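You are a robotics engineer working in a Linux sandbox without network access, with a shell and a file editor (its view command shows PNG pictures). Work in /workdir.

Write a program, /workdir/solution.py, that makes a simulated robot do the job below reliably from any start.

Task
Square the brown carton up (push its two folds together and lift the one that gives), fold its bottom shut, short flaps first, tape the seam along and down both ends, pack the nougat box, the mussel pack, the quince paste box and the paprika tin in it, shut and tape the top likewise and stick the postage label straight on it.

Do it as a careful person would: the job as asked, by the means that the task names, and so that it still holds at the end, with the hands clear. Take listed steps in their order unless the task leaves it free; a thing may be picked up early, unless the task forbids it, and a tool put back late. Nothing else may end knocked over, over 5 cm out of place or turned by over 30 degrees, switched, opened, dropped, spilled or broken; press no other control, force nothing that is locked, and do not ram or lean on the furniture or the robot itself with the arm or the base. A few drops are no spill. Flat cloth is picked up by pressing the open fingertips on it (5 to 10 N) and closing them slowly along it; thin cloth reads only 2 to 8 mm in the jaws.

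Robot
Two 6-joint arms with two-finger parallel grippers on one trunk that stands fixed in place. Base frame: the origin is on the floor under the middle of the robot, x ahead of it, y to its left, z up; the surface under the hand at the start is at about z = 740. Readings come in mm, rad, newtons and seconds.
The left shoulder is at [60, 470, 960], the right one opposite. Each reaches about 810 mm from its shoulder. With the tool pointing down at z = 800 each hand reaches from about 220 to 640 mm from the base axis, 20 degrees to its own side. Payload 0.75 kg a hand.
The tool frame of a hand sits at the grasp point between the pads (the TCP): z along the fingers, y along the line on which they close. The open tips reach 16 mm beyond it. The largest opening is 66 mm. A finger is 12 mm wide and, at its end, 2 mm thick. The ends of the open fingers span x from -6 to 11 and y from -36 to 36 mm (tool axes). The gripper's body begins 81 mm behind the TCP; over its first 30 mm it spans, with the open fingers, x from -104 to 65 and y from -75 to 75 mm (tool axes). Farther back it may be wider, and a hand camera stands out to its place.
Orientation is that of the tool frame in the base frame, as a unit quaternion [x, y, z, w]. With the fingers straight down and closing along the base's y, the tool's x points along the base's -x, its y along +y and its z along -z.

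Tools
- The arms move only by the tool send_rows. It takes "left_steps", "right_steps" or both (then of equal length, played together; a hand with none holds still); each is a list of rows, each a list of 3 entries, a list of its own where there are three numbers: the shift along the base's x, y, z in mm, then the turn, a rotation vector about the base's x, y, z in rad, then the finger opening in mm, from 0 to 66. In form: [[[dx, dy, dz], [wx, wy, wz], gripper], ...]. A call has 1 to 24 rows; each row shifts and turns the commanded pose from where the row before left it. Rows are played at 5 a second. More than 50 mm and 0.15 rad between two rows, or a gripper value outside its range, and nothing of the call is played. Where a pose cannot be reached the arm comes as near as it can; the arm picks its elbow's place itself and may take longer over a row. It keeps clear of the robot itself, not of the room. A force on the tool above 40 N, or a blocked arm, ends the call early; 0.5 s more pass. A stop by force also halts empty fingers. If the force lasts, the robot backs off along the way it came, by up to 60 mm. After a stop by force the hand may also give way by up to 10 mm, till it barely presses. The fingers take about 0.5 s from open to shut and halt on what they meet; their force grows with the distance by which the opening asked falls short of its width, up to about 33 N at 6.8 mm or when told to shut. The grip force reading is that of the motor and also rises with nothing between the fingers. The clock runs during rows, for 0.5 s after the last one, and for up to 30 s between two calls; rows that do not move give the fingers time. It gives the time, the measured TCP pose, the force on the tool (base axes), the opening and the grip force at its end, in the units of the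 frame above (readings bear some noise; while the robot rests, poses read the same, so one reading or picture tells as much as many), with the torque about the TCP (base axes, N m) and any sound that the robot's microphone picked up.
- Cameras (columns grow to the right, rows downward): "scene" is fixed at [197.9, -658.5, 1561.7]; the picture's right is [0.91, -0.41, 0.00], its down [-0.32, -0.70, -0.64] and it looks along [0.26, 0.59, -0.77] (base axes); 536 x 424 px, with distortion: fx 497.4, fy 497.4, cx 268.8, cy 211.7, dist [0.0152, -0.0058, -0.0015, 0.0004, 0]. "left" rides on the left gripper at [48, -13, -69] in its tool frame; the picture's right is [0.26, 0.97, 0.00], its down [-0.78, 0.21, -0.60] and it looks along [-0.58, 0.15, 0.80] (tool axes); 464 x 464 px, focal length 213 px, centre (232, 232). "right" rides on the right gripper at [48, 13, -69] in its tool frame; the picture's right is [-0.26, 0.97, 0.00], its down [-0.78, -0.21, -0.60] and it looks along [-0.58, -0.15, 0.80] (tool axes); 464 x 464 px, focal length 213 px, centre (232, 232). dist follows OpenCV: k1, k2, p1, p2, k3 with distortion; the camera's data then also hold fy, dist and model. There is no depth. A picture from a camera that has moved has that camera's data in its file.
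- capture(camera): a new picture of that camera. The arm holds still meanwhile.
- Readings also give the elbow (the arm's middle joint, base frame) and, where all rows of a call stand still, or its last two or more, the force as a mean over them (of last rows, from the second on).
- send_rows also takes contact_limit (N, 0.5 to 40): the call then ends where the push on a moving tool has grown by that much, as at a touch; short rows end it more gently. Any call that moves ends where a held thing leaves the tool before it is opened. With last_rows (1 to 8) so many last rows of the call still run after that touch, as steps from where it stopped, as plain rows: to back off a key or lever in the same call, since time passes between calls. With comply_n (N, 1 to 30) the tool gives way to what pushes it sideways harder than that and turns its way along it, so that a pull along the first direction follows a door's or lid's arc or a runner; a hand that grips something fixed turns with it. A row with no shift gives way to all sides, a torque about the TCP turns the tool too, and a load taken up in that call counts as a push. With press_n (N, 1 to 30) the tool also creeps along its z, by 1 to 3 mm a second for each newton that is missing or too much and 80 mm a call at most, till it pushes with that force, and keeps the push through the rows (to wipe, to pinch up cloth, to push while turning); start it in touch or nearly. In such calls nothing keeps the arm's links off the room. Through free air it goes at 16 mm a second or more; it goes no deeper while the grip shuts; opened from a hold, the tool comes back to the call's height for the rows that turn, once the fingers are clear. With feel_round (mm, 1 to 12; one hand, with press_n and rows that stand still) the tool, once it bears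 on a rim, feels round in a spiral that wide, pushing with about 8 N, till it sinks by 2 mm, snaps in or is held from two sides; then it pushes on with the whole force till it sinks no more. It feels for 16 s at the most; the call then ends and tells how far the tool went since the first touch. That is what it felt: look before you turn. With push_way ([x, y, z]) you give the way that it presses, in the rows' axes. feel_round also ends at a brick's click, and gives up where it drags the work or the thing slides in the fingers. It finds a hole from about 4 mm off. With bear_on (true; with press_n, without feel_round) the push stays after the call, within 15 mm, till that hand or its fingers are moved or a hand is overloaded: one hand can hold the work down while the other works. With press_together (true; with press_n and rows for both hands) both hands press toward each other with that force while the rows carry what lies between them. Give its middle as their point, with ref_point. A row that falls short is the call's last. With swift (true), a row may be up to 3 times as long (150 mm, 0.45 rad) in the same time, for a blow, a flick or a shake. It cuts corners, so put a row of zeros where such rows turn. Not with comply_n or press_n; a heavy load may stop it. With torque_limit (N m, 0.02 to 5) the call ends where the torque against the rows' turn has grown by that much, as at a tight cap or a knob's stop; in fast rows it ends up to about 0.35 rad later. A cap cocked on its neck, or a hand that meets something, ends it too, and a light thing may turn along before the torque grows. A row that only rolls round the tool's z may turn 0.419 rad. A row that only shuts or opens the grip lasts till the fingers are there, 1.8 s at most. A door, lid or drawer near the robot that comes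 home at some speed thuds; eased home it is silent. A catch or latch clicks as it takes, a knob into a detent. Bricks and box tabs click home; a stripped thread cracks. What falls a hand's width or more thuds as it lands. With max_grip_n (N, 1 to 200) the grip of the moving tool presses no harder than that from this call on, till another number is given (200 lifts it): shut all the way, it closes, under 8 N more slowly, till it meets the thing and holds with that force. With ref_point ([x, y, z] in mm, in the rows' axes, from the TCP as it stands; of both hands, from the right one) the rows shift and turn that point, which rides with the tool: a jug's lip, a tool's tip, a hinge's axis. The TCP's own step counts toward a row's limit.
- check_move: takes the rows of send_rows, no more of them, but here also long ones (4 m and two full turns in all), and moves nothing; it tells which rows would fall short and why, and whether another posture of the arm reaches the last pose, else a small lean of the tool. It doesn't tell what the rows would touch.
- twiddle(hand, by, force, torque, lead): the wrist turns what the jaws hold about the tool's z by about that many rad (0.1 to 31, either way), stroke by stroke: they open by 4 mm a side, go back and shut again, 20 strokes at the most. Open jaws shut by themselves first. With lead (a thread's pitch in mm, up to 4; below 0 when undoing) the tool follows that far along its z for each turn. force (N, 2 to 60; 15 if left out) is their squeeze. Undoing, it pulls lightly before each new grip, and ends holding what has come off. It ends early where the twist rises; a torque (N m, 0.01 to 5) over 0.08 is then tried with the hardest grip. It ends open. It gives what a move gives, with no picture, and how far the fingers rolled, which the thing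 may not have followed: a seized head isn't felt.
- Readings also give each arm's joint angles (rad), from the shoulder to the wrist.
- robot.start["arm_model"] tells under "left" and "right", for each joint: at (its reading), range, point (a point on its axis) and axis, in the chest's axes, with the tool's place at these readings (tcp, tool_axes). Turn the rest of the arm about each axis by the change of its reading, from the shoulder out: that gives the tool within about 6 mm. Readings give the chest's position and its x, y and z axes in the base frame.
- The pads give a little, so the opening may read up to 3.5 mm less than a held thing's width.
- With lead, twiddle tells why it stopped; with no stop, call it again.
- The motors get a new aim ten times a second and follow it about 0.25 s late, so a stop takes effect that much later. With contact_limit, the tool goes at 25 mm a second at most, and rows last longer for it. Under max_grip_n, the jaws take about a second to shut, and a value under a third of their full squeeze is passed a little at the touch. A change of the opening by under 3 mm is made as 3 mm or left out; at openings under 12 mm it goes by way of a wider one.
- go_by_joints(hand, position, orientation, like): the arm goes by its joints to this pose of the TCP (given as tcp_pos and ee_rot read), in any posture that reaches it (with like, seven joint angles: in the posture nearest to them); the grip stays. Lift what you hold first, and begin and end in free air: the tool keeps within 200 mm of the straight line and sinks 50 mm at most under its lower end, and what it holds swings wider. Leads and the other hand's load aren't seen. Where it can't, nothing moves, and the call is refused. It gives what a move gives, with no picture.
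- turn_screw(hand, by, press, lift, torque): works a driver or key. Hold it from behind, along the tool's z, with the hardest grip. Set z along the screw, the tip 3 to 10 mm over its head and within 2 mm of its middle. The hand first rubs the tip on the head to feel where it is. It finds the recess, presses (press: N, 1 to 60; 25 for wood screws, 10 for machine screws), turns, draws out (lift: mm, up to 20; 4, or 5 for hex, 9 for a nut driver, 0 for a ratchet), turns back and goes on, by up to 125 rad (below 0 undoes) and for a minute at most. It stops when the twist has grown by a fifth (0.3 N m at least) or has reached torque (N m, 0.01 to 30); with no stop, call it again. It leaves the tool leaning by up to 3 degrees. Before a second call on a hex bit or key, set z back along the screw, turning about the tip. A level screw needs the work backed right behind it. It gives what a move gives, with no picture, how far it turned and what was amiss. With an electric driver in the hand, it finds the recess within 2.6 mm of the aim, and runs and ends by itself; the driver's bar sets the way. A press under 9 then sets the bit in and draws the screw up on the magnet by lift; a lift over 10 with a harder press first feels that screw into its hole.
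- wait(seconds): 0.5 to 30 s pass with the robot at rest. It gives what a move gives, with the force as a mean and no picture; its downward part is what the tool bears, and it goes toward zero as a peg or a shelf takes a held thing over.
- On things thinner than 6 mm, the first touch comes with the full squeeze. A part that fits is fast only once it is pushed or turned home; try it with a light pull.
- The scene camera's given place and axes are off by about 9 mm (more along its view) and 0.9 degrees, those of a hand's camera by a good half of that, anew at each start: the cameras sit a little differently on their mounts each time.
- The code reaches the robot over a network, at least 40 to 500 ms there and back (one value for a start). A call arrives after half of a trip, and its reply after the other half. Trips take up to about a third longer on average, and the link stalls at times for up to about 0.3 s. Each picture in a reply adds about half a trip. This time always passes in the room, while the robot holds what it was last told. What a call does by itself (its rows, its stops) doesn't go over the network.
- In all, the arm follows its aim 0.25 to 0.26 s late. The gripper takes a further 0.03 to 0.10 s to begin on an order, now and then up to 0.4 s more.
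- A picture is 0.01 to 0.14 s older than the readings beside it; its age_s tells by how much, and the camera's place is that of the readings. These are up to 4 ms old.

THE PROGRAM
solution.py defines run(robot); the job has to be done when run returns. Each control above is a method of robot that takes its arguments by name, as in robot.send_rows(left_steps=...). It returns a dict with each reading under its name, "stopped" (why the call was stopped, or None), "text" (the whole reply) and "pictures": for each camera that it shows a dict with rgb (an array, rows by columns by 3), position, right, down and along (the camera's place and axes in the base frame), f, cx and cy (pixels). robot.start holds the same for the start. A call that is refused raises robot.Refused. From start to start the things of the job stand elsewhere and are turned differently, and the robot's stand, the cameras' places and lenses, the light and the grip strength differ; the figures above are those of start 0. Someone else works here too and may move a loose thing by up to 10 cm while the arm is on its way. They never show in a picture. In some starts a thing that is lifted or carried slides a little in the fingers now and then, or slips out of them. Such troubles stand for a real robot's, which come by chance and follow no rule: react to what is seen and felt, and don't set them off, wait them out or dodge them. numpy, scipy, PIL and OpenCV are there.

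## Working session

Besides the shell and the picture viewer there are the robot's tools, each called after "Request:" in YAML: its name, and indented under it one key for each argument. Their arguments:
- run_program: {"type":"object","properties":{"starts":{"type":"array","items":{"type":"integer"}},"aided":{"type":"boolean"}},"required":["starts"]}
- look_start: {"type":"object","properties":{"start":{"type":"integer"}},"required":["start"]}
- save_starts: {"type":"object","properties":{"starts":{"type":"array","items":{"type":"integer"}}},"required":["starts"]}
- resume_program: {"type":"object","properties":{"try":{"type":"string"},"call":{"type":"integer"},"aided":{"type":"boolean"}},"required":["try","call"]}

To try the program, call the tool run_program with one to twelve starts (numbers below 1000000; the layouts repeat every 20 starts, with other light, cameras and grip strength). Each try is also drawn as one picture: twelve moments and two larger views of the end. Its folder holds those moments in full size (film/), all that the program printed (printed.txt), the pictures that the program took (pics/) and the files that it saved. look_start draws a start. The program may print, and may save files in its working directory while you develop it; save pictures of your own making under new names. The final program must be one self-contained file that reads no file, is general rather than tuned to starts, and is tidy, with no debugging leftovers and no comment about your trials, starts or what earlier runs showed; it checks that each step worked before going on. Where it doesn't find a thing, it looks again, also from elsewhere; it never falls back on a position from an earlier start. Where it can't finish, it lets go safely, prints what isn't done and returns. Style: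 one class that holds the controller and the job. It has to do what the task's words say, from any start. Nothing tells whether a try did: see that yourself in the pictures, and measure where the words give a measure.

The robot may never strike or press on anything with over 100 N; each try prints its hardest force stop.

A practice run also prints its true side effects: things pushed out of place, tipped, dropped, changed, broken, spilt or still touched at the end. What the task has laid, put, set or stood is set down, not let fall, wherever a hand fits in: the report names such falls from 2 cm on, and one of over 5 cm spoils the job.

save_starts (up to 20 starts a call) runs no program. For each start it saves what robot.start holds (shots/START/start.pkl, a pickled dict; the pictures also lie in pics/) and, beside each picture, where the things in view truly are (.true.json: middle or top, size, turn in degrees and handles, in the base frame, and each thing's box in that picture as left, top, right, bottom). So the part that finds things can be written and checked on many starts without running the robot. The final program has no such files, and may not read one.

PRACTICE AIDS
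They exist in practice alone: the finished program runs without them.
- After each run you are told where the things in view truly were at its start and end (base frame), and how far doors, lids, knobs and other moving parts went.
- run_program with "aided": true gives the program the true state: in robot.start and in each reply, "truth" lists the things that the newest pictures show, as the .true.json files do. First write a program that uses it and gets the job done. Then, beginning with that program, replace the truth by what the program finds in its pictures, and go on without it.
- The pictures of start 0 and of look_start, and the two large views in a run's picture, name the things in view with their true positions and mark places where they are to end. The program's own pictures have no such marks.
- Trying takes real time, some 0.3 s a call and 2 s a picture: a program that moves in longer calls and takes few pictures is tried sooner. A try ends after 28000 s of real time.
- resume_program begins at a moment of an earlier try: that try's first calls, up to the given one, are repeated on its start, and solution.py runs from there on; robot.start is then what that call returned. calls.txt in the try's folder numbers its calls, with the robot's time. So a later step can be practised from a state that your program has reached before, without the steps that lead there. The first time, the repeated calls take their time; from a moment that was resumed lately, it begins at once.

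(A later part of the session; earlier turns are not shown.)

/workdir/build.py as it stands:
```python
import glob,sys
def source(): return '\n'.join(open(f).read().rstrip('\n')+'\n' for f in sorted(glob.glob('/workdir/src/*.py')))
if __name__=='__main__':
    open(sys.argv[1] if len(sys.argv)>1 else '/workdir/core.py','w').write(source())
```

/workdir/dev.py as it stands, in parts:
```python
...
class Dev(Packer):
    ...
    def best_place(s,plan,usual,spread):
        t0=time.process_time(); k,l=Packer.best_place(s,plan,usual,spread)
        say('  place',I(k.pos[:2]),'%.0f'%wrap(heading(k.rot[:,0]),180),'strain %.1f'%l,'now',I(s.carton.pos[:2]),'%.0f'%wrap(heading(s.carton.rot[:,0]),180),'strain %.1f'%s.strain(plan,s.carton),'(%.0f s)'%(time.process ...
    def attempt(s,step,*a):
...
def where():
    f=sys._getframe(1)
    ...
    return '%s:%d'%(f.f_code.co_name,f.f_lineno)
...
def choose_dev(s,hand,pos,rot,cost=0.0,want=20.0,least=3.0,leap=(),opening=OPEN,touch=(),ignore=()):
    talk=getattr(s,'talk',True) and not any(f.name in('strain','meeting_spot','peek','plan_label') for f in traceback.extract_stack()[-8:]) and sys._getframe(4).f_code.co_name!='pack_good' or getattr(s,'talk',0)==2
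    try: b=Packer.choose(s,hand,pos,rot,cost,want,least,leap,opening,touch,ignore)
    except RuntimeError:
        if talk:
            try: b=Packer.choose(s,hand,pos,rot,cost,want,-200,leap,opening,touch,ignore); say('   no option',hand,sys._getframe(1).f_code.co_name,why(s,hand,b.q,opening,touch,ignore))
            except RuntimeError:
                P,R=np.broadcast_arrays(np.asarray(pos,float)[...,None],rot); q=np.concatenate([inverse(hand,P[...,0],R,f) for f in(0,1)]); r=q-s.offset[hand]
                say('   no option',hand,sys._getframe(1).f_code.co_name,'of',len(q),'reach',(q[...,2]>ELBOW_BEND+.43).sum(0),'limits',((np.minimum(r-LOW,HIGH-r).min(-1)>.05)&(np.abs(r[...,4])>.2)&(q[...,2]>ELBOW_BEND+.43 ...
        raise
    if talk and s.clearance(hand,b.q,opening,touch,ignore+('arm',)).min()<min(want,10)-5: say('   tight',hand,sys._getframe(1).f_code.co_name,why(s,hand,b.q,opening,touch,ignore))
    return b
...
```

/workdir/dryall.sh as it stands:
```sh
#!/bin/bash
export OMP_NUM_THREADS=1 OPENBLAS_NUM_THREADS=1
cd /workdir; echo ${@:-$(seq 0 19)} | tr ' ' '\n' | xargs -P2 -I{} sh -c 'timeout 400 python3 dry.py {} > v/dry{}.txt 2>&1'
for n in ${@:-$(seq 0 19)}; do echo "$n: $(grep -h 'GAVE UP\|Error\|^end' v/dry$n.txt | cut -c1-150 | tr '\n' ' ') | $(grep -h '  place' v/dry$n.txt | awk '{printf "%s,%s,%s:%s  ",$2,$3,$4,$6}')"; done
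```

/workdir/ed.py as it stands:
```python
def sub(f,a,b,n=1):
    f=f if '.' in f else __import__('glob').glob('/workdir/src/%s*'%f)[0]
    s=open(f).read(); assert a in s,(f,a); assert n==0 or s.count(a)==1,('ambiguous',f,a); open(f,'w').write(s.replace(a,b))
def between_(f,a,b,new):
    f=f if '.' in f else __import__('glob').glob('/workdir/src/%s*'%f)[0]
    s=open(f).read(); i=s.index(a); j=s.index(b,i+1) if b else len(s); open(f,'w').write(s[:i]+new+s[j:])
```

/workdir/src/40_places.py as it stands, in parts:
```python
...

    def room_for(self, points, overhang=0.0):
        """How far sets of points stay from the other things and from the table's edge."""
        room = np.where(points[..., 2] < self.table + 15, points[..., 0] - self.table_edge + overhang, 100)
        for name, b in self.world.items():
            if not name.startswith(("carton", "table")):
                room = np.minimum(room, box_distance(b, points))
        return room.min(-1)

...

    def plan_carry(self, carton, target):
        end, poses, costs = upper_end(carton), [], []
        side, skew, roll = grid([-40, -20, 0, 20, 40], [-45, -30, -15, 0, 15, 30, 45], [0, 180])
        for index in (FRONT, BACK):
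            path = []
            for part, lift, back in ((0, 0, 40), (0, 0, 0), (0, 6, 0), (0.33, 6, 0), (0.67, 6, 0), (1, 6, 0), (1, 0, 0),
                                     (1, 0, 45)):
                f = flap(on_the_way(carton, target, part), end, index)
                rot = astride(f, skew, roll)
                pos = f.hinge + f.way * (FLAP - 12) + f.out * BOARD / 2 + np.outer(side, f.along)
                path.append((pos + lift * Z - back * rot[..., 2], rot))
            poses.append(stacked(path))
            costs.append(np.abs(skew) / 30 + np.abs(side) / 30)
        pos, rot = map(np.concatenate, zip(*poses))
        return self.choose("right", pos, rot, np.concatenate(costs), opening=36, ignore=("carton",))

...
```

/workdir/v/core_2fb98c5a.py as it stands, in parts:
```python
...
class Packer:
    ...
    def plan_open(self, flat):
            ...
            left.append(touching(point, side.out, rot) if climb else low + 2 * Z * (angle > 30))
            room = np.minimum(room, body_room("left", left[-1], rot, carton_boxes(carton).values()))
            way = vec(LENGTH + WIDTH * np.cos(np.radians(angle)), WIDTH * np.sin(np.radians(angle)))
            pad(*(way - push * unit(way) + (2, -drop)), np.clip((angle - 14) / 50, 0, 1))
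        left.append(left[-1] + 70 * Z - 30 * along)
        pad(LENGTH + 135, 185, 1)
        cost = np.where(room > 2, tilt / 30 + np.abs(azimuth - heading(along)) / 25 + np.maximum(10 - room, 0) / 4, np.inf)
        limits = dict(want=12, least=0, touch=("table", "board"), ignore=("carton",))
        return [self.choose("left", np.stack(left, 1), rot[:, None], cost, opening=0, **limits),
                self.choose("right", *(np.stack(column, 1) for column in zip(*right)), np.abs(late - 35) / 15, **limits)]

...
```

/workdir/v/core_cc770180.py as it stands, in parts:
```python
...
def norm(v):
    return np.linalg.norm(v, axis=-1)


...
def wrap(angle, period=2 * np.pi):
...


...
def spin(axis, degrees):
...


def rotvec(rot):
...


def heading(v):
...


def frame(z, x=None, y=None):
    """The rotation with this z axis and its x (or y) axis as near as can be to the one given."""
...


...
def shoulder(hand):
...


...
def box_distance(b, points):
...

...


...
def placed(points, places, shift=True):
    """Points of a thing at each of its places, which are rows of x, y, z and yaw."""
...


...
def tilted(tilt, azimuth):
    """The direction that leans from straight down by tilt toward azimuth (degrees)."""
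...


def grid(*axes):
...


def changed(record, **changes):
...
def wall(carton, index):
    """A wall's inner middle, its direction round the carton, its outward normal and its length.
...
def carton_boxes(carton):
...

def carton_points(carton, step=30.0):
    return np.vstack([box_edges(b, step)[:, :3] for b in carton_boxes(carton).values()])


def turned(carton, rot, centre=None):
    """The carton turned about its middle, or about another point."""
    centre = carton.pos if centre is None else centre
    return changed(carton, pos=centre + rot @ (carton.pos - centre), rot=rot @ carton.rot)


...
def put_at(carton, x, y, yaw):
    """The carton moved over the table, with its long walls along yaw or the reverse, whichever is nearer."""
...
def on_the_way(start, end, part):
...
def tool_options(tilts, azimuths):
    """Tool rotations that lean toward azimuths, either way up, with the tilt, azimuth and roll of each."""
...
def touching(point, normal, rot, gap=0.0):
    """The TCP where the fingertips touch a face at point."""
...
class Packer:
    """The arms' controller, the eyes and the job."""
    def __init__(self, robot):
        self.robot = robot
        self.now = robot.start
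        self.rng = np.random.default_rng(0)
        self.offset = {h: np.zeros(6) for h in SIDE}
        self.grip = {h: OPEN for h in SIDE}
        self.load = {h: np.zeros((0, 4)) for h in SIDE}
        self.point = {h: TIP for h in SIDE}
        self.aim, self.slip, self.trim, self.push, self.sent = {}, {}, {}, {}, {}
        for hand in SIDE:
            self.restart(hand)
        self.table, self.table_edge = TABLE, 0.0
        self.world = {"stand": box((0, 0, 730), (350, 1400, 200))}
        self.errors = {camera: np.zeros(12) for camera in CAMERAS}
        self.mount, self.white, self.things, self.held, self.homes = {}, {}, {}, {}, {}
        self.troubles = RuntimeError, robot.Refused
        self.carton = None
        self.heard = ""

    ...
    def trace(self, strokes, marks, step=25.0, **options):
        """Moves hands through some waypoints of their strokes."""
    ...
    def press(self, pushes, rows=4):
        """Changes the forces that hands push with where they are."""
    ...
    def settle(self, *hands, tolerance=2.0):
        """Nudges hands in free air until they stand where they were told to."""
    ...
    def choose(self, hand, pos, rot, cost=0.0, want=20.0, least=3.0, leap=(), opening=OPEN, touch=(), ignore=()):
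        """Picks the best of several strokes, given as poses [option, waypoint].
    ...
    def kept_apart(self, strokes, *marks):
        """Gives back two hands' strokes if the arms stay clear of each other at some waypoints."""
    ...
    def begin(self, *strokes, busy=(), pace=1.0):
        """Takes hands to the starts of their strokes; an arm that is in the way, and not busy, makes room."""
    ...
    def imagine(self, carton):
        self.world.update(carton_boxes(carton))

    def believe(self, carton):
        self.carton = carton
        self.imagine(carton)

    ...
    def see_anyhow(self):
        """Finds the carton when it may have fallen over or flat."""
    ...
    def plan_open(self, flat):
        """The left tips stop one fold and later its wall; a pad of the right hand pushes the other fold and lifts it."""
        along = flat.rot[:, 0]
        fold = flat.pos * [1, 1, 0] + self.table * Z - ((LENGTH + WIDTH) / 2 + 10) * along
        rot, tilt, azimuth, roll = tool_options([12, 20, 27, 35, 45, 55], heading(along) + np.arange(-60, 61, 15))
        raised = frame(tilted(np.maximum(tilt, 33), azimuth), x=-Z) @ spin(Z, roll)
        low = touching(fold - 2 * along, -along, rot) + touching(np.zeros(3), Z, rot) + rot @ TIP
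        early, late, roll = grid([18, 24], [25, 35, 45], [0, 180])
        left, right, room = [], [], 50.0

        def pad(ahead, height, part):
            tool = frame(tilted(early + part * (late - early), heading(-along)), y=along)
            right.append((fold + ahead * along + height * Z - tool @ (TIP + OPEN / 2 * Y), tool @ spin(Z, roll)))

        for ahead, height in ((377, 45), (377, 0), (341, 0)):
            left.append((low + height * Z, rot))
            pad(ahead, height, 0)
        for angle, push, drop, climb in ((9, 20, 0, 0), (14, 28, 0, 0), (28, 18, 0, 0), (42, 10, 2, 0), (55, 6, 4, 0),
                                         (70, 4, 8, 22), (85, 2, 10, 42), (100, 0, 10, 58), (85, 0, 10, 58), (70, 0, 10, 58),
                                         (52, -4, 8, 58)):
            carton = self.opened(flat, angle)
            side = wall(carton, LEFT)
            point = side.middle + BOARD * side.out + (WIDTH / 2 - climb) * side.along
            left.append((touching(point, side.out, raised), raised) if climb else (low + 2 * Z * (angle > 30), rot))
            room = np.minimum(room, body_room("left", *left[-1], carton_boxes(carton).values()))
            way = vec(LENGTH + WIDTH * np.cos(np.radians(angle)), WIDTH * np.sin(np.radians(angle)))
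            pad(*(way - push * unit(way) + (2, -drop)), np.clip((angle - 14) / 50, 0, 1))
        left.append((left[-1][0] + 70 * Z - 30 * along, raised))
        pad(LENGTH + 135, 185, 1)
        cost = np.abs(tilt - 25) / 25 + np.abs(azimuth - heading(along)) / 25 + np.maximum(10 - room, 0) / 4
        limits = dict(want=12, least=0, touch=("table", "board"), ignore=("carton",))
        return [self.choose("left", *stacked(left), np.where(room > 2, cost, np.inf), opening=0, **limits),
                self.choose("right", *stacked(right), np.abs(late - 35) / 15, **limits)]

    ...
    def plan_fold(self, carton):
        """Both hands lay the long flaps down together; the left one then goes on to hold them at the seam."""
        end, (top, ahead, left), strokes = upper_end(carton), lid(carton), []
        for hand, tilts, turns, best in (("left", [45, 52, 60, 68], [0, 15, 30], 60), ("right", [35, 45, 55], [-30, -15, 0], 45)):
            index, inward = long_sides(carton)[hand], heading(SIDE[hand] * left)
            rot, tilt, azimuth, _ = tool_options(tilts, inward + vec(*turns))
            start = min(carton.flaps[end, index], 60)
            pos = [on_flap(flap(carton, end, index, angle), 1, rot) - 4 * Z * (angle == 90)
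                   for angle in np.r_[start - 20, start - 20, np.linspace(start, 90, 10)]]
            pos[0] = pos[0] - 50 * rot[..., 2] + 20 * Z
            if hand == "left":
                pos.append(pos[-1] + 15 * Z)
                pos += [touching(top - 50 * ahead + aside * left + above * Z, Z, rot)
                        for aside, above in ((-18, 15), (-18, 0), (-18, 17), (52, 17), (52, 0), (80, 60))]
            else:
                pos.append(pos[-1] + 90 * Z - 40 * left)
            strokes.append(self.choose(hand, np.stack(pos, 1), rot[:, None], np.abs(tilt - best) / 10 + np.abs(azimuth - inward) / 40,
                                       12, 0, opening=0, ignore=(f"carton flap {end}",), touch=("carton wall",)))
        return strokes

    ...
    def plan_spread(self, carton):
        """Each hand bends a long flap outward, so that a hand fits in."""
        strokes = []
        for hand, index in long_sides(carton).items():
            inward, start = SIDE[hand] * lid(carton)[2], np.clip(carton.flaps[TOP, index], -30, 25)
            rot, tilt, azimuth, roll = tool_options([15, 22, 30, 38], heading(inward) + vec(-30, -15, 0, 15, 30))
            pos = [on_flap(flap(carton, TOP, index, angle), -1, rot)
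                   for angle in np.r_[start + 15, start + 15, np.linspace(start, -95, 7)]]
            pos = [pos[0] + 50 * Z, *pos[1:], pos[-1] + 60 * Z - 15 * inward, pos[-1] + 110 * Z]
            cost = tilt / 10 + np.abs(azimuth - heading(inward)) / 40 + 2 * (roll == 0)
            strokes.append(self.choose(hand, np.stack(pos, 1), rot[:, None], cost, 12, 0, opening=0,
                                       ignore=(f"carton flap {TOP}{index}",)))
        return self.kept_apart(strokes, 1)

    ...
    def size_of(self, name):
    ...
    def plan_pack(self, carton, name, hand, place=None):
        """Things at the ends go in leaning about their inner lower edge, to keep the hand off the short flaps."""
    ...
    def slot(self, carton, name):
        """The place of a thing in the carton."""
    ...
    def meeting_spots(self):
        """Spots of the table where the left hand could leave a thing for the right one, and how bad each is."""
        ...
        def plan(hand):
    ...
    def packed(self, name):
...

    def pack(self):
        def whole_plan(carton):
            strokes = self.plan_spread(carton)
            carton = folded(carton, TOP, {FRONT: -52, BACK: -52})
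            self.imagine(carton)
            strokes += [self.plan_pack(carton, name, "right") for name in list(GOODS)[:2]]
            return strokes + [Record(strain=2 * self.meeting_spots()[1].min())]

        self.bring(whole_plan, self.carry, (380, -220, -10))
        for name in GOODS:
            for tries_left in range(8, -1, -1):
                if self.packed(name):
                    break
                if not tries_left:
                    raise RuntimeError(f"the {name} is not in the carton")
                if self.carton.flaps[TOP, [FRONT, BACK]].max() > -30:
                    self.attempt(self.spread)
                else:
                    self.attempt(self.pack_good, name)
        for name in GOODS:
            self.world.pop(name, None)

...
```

```bash
cd /workdir; python3 - <<'EOF'
from ed import *
between_('15','def carton_points','def turned','''def carton_points(carton):
    """Points along the rims of a carton's panels."""
    rim = np.array([(x, y, 0) for x in np.linspace(-1, 1, 7) for y in (-1, 1)] + [(-1, 0, 0), (1, 0, 0)])
    return np.vstack([b.centre + rim * b.half @ b.rot.T for b in carton_boxes(carton).values()])


''')
between_('40','    def room_for','    def plan_carry','''    def room_for(self, points):
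        """How far sets of points stay from the other things, and from hanging too far over the table's edge."""
        room = np.where(points[..., 2] < self.table + 15, points[..., 0] - self.table_edge + 40, 100)
        for name, b in self.world.items():
            if not name.startswith(("carton", "table")):
                room = np.minimum(room, box_distance(b, points))
        return room.min(-1)

    def strain(self, plan, carton):
        """How hard it would be to carry out a plan with the carton there."""
        room = self.room_for(carton_points(carton))
        self.imagine(carton)
        try:
            return sum(stroke.strain for stroke in plan(carton)) + 0.2 * max(25 - room, 0) if room > -3 else np.inf
        except RuntimeError:
            return np.inf
        finally:
            self.imagine(self.carton)

    def best_place(self, plan, usual, spread):
        """The carton at the place (x, y, yaw) that suits a plan best, here or about the usual one, and the strain there."""
        points = carton_points(put_at(self.carton, 0, 0, 0))
        here = vec(*self.carton.pos[:2], usual[2] + wrap(heading(self.carton.rot[:, 0]) - usual[2], 180))
        best, least, spread = here, self.strain(plan, self.carton), vec(*spread)
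        for turn_of_search in range(12):
            wide = np.isinf(least) or not turn_of_search
            places = self.rng.normal(size=(900, 3)) * spread * np.linspace(0, 1, 900)[:, None] ** 0.25
            places += np.array([usual, usual, here] * 300) if wide else best
            room = self.room_for(placed(points, np.insert(places, 2, 0, axis=1)))
            for place in places[room > 3][:40 if wide else 16]:
                strain = self.strain(plan, put_at(self.carton, *place))
                if strain < least:
                    best, least = place, strain
            spread = spread * (1 if np.isinf(least) else 0.6)
            if spread[1] < 8:
                break
        if np.isinf(least):
            raise RuntimeError("there is no room to work on the carton")
        return best, least

    def bring(self, plan, move, usual, spread=(35, 60, 10)):
        """Moves the carton until it stands well for a plan."""
        place, least = self.best_place(plan, usual, spread)
        for attempt in range(7):
            if self.strain(plan, self.carton) < least + 2.5 + attempt:
                return
            self.attempt(move, put_at(self.carton, *place))

    def reach_toward(self, plan, target):
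        """Plans to move the carton to a target, or else as near as it can go; gives where to, and the strokes."""
        def to_go(carton):
            return norm(carton.pos - target.pos) + 150 * norm(rotvec(carton.rot @ target.rot.T))

        def room(carton):
            return min(self.room_for(carton_points(on_the_way(self.carton, carton, part))) for part in (0.25, 0.5, 0.75, 1))

        stops = [on_the_way(self.carton, target, part) for part in (1, 0.75, 0.5, 0.3)]
        stops += [put_at(stop, *vec(*stop.pos[:2], heading(stop.rot[:, 0])) + self.rng.normal(size=3) * (25, 25, 5))
                  for stop in stops * 12]
        least = min(room(self.carton), 2) - 2
        for there in sorted(stops, key=to_go):
            if to_go(there) < 0.85 * to_go(self.carton) and room(there) > least:
                with suppress(RuntimeError):
                    return there, plan(self.carton, there)
        raise RuntimeError("the carton cannot be moved there")

    def plan_drag(self, flat, target, hands=SIDE):
        """A fingertip of each hand presses on the flat carton; the right one alone can shift it, but not turn it."""
        strokes, path = [], [on_the_way(flat, target, part) for part in (0, 0, 0, 0.5, 1, 1)]
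        spots_along = {"left": (-165, -120, -70), "right": (60, 110, 150) if len(hands) > 1 else (0,)}
        for hand in hands:
            rot, tilt, _, _ = tool_options([5, 18, 28, 37, 46], heading(flat.pos - shoulder(hand)) + np.arange(-80, 81, 20))
            i, along, across = grid(np.arange(len(rot)), spots_along[hand], (-108, -70, -30, 10, 50) if hand == "left" else (0,))
            pos = [touching(k.pos + np.outer(along, k.rot[:, 0]) + np.outer(across, k.rot[:, 1]) + (BOARD + z) * Z, Z, rot[i])
                   for k, z in zip(path, (50, 8, 0, 0, 0, 60))]
            strokes.append(self.choose(hand, np.stack(pos, 1), rot[i, None], tilt[i] / 20 + np.abs(across) / 60, 15,
                                       opening=0, touch=("table", "carton", "board")))
        return self.kept_apart(strokes, 2, 4) if len(hands) > 1 else strokes

    def drag(self, target):
        """Slides the flat carton over the table under the fingertips."""
        try:
            there, strokes = self.reach_toward(self.plan_drag, target)
        except RuntimeError:
            target, path = changed(target, rot=self.carton.rot), self.plan_drag
            there, strokes = self.reach_toward(lambda flat, to: path(flat, changed(to, rot=flat.rot), ["right"]), target)
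        hands = [stroke.hand for stroke in strokes]
        self.begin(*strokes)
        self.trace(strokes, [1])
        self.settle(*hands)
        self.trace(strokes, [2], 3, pushes=dict.fromkeys(hands, -5 * Z))
        self.trace(strokes, [3, 4], 8)
        self.believe(there)
        self.press(dict.fromkeys(hands, np.zeros(3)), 2)
        self.trace(strokes, [5])
        self.see_anyhow()

''')
sub('40','''            target, path = changed(target, rot=self.carton.rot), self.plan_drag
            there, strokes = self.reach_toward(lambda flat, to: path(flat, changed(to, rot=flat.rot), ["right"]), target)''','''            there, strokes = self.reach_toward(lambda *ends: self.plan_drag(*ends, ["right"]),
                                               changed(target, rot=self.carton.rot))''')
sub('20','[:400]','[:1200]')
sub('50','''        raised = frame(tilted(np.maximum(tilt, 33), azimuth), x=-Z) @ spin(Z, roll)
''','''        raised = frame(tilted(np.maximum(tilt, 33), azimuth), x=-Z) @ spin(Z, roll)
        i, side = grid(np.arange(len(rot)), [-36, 0, 36])
        rot, raised, tilt, azimuth, left_side = rot[i], raised[i], tilt[i], azimuth[i], np.outer(side, across)
''')
sub('50','''        along = flat.rot[:, 0]
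        fold =''','''        along, across, _ = flat.rot.T
        fold =''')
sub('50','low = touching(fold - 2 * along,','low = touching(fold + left_side - 2 * along,')
sub('50','early, late, roll = grid([18, 24], [25, 35, 45], [0, 180])','early, late, right_side, roll = grid([12, 18, 24], [25, 35, 45], [-36, 0, 36], [0, 180])')
sub('50','''right.append((fold + ahead * along + height * Z - tool @ (TIP + OPEN / 2 * Y), tool @ spin(Z, roll)))''','''point = fold + ahead * along + np.outer(right_side, across) + height * Z
            right.append((point - tool @ (TIP + OPEN / 2 * Y), tool @ spin(Z, roll)))''')
sub('50','''            side = wall(carton, LEFT)
            point = side.middle + BOARD * side.out + (WIDTH / 2 - climb) * side.along
            left.append((touching(point, side.out, raised), raised)''','''            w = wall(carton, LEFT)
            point = w.middle + left_side + BOARD * w.out + (WIDTH / 2 - climb) * w.along
            left.append((touching(point, w.out, raised), raised)''')
sub('50','''np.abs(azimuth - heading(along)) / 25 + np.maximum(10 - room, 0) / 4
''','''np.abs(azimuth - heading(along)) / 25 + np.abs(side) / 30
        cost = np.where(room > 2, cost + np.maximum(10 - room, 0) / 4, np.inf)
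''')
sub('50','np.where(room > 2, cost, np.inf), opening=0','cost, opening=0')
sub('50','np.abs(late - 35) / 15, **limits)]','''np.abs(early - 18) / 6 + np.abs(late - 35) / 15 + np.abs(right_side) / 30,
                            **limits)]''')
sub('dev.py',"k,l=Packer.best_place(s,plan,usual,spread)","pl,l=Packer.best_place(s,plan,usual,spread); k=put_at(s.carton,*pl)")
sub('dev.py',"(time.process_time()-t0)); return k,l","(time.process_time()-t0)); return pl,l")
sub('dev.py',"f.name in('strain',","f.name in('strain','reach_toward',")
# packing
between_('70','            rot, tilt, azimuth, roll = tool_options([15','            pos = [on_flap','''            rot, tilt, azimuth, roll = tool_options([15, 22, 30, 38, 46], heading(inward) + np.arange(-75, 76, 15))
            across = np.degrees(np.arctan2(rot[..., 2] @ inward, -rot[:, 2, 2]))
''')
sub('70','''cost = tilt / 10 + np.abs(azimuth - heading(inward)) / 40 + 2 * (roll == 0)''','''cost = np.where(across < 39, (tilt + across) / 20 + 2 * (roll == 0), np.inf)''')
sub('70','rot, tilt, azimuth, roll = tool_options([15','rot, tilt, _, roll = tool_options([15')
between_('70','    def pack(self)',None,'''    def pack(self):
        def whole_plan(carton):
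            strokes = [self.plan_pack(carton, name, "right") for name in list(GOODS)[:2]]
            return strokes + [Record(strain=2 * self.meeting_spots()[1].min())]

        for _ in range(3):
            if self.carton.flaps[TOP, [FRONT, BACK]].max() > -30:
                self.bring(self.plan_spread, self.carry, (380, -150, -20))
                self.attempt(self.spread)
        self.bring(whole_plan, self.carry, (380, -280, -10), (35, 70, 15))
        for name in GOODS:
            for _ in range(8):
                if not self.packed(name):
                    self.attempt(self.pack_good, name)
            if not self.packed(name):
                raise RuntimeError(f"the {name} is not in the carton")
            self.inside.append(name)
            del self.world[name]
            self.imagine(self.carton)
''')
sub('30','''        self.world.update(carton_boxes(carton))
''','''        self.world.update(carton_boxes(carton))
        for name in self.inside:
            place, size = self.slot(carton, name), self.size_of(name)
            self.world["carton with " + name] = box(place[:3] + size[2] / 2 * Z, size, spin(Z, place[3]))
''')
sub('20','self.carton = None','self.carton, self.inside = None, []')
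EOF
./dryall.sh
```

```text
0: GAVE UP the carton cannot be moved there @ reach_toward:1480 < carry:1531 < bring:1462 < pack:2144 end t 444 calls 210 cpu 27  | 419,-284,-61:3.3  382,-253,-68:0.7  370,-208,-18:9.3  347,-169,-11:4.0  
1: GAVE UP the carton cannot be moved there @ reach_toward:1480 < carry:1531 < bring:1462 < pack:2144 end t 425 calls 198 cpu 27  | 467,-231,-66:1.4  445,-220,-75:0.2  375,-194,-15:6.8  372,-121,-9:3.3  
2: GAVE UP there is no room to work on the carton @ best_place:1453 < bring:1458 < stick_label:2225 end t 919 calls 429 cpu 58  | 468,-195,-77:1.3  449,-223,-76:0.2  343,-186,-7:3.5  377,-117,-19:3.5  403,-307,-20:8.0  387,-129,-25:1.1  
3: GAVE UP the carton cannot be moved there @ reach_toward:1480 < carry:1531 < bring:1462 < pack:2144 end t 431 calls 198 cpu 23  | 447,-217,-78:1.9  439,-219,-79:0.2  409,-215,-22:14.1  427,-123,-9:4.1  
4: end t 999 calls 477 cpu 58  | 440,-159,-87:2.3  342,-147,-84:0.8  347,-158,-15:4.0  354,-134,-11:3.3  369,-263,-2:7.8  392,-176,-26:1.2  349,-59,-14:1.7  
5: GAVE UP there is no room to work on the carton @ best_place:1453 < bring:1458 < shut:1919 < <lambda>:2238 end t 150 calls 62 cpu 47  | 433,-292,-37:6.8  396,-252,-80:0.2  
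6: end t 1012 calls 490 cpu 55  | 445,-162,-79:1.6  403,-135,87:0.7  382,-163,-25:5.4  379,-113,-10:3.3  354,-260,-3:8.0  388,-137,-23:1.0  360,-85,9:1.5  
7: end t 1013 calls 481 cpu 55  | 373,-271,-84:1.9  422,-239,-83:0.2  367,-171,-13:5.7  353,-149,-6:3.9  369,-317,-28:8.0  390,-180,-25:2.8  350,-159,9:4.3  
8: end t 1011 calls 486 cpu 55  | 455,-207,-74:1.7  419,-171,-74:0.8  375,-174,-20:5.2  374,-118,-23:3.5  402,-264,5:7.8  389,-148,-24:1.2  370,-58,-17:1.5  
9: GAVE UP the carton cannot be moved there @ reach_toward:1480 < carry:1531 < bring:1462 < pack:2144 end t 440 calls 200 cpu 27  | 473,-205,-74:1.3  453,-213,-82:0.2  379,-187,-16:5.2  370,-117,-24:3.5  
10: GAVE UP the carton cannot be moved there @ reach_toward:1480 < carry:1531 < bring:1462 < pack:2144 end t 472 calls 213 cpu 25  | 367,-355,-70:7.2  371,-264,-71:0.7  343,-224,-14:5.5  320,-217,-11:6.3  
11: GAVE UP there is no room to work on the carton @ best_place:1453 < bring:1458 < square_up:1724 end t 14 calls 8 cpu 48  | 
12: GAVE UP the carton cannot be moved there @ reach_toward:1480 < carry:1531 < bring:1462 < pack:2144 end t 451 calls 210 cpu 23  | 481,-230,-67:1.0  441,-229,-78:0.2  408,-189,-25:11.2  416,-106,-27:4.3  
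13: end t 1019 calls 479 cpu 55  | 411,-243,88:3.5  415,-225,-89:0.4  375,-153,-24:5.9  355,-136,-9:3.3  431,-337,-10:7.8  395,-155,-26:2.1  364,-141,-14:1.8  
14: end t 1056 calls 505 cpu 55  | 389,-168,-87:1.9  384,-109,86:0.7  347,-146,-17:4.0  357,-120,-5:3.3  420,-247,-9:8.0  394,-169,-25:2.6  331,-104,-4:3.1  
15: GAVE UP the carton cannot be moved there @ reach_toward:1480 < carry:1531 < bring:1462 < pack:2144 end t 446 calls 202 cpu 24  | 431,-146,-82:1.7  409,-119,-81:0.8  409,-190,-25:11.9  419,-87,-19:3.5  
16: GAVE UP the carton cannot be moved there @ reach_toward:1480 < carry:1531 < bring:1462 < pack:2144 end t 513 calls 236 cpu 40  | 417,-311,-68:6.2  392,-254,-73:0.7  373,-228,-12:16.2  357,-177,-5:4.6  
17: GAVE UP the carton cannot be moved there @ reach_toward:1480 < carry:1531 < bring:1462 < pack:2144 end t 459 calls 212 cpu 29  | 412,-214,-83:2.0  432,-225,-83:0.2  393,-193,-27:6.7  390,-110,-10:3.3  
18: GAVE UP the carton cannot be moved there @ reach_toward:1480 < shove:1559 < bring:1462 < stick_label:2225 end t 917 calls 426 cpu 62  | 408,-291,-67:1.9  388,-260,-74:0.7  352,-192,-7:9.4  347,-180,-4:4.6  383,-355,-11:8.9  393,-201,-24:3.9  383,-200,15:6.1  
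19: end t 1032 calls 492 cpu 51  | 386,-300,-84:3.6  388,-257,-85:0.2  367,-197,-14:6.1  344,-188,-7:4.6  358,-350,-7:8.6  371,-211,-26:6.2  370,-194,4:7.3  
```

```bash
cd /workdir; ls; wc -l src/*.py
```

```text
__pycache__
build.py
core.py
crop.py
dev.py
dry.py
dryall.sh
ed.py
last.sh
mkmap.py
mont.py
old
pics
runs
shots
solution.py
src
start0
sv.py
t5.py
t6.py
t7.py
t8.py
topview.py
v
vt.py
    57 src/00_head.py
   170 src/10_math.py
   115 src/12_vision.py
   127 src/14_match.py
   148 src/15_carton.py
    62 src/16_shapes.py
    69 src/17_fit.py
   364 src/20_motion.py
   200 src/30_eyes.py
    91 src/35_handling.py
   157 src/40_places.py
   162 src/50_square.py
   260 src/60_shut.py
   160 src/70_pack.py
    75 src/80_label.py
    27 src/90_job.py
  2244 total
```

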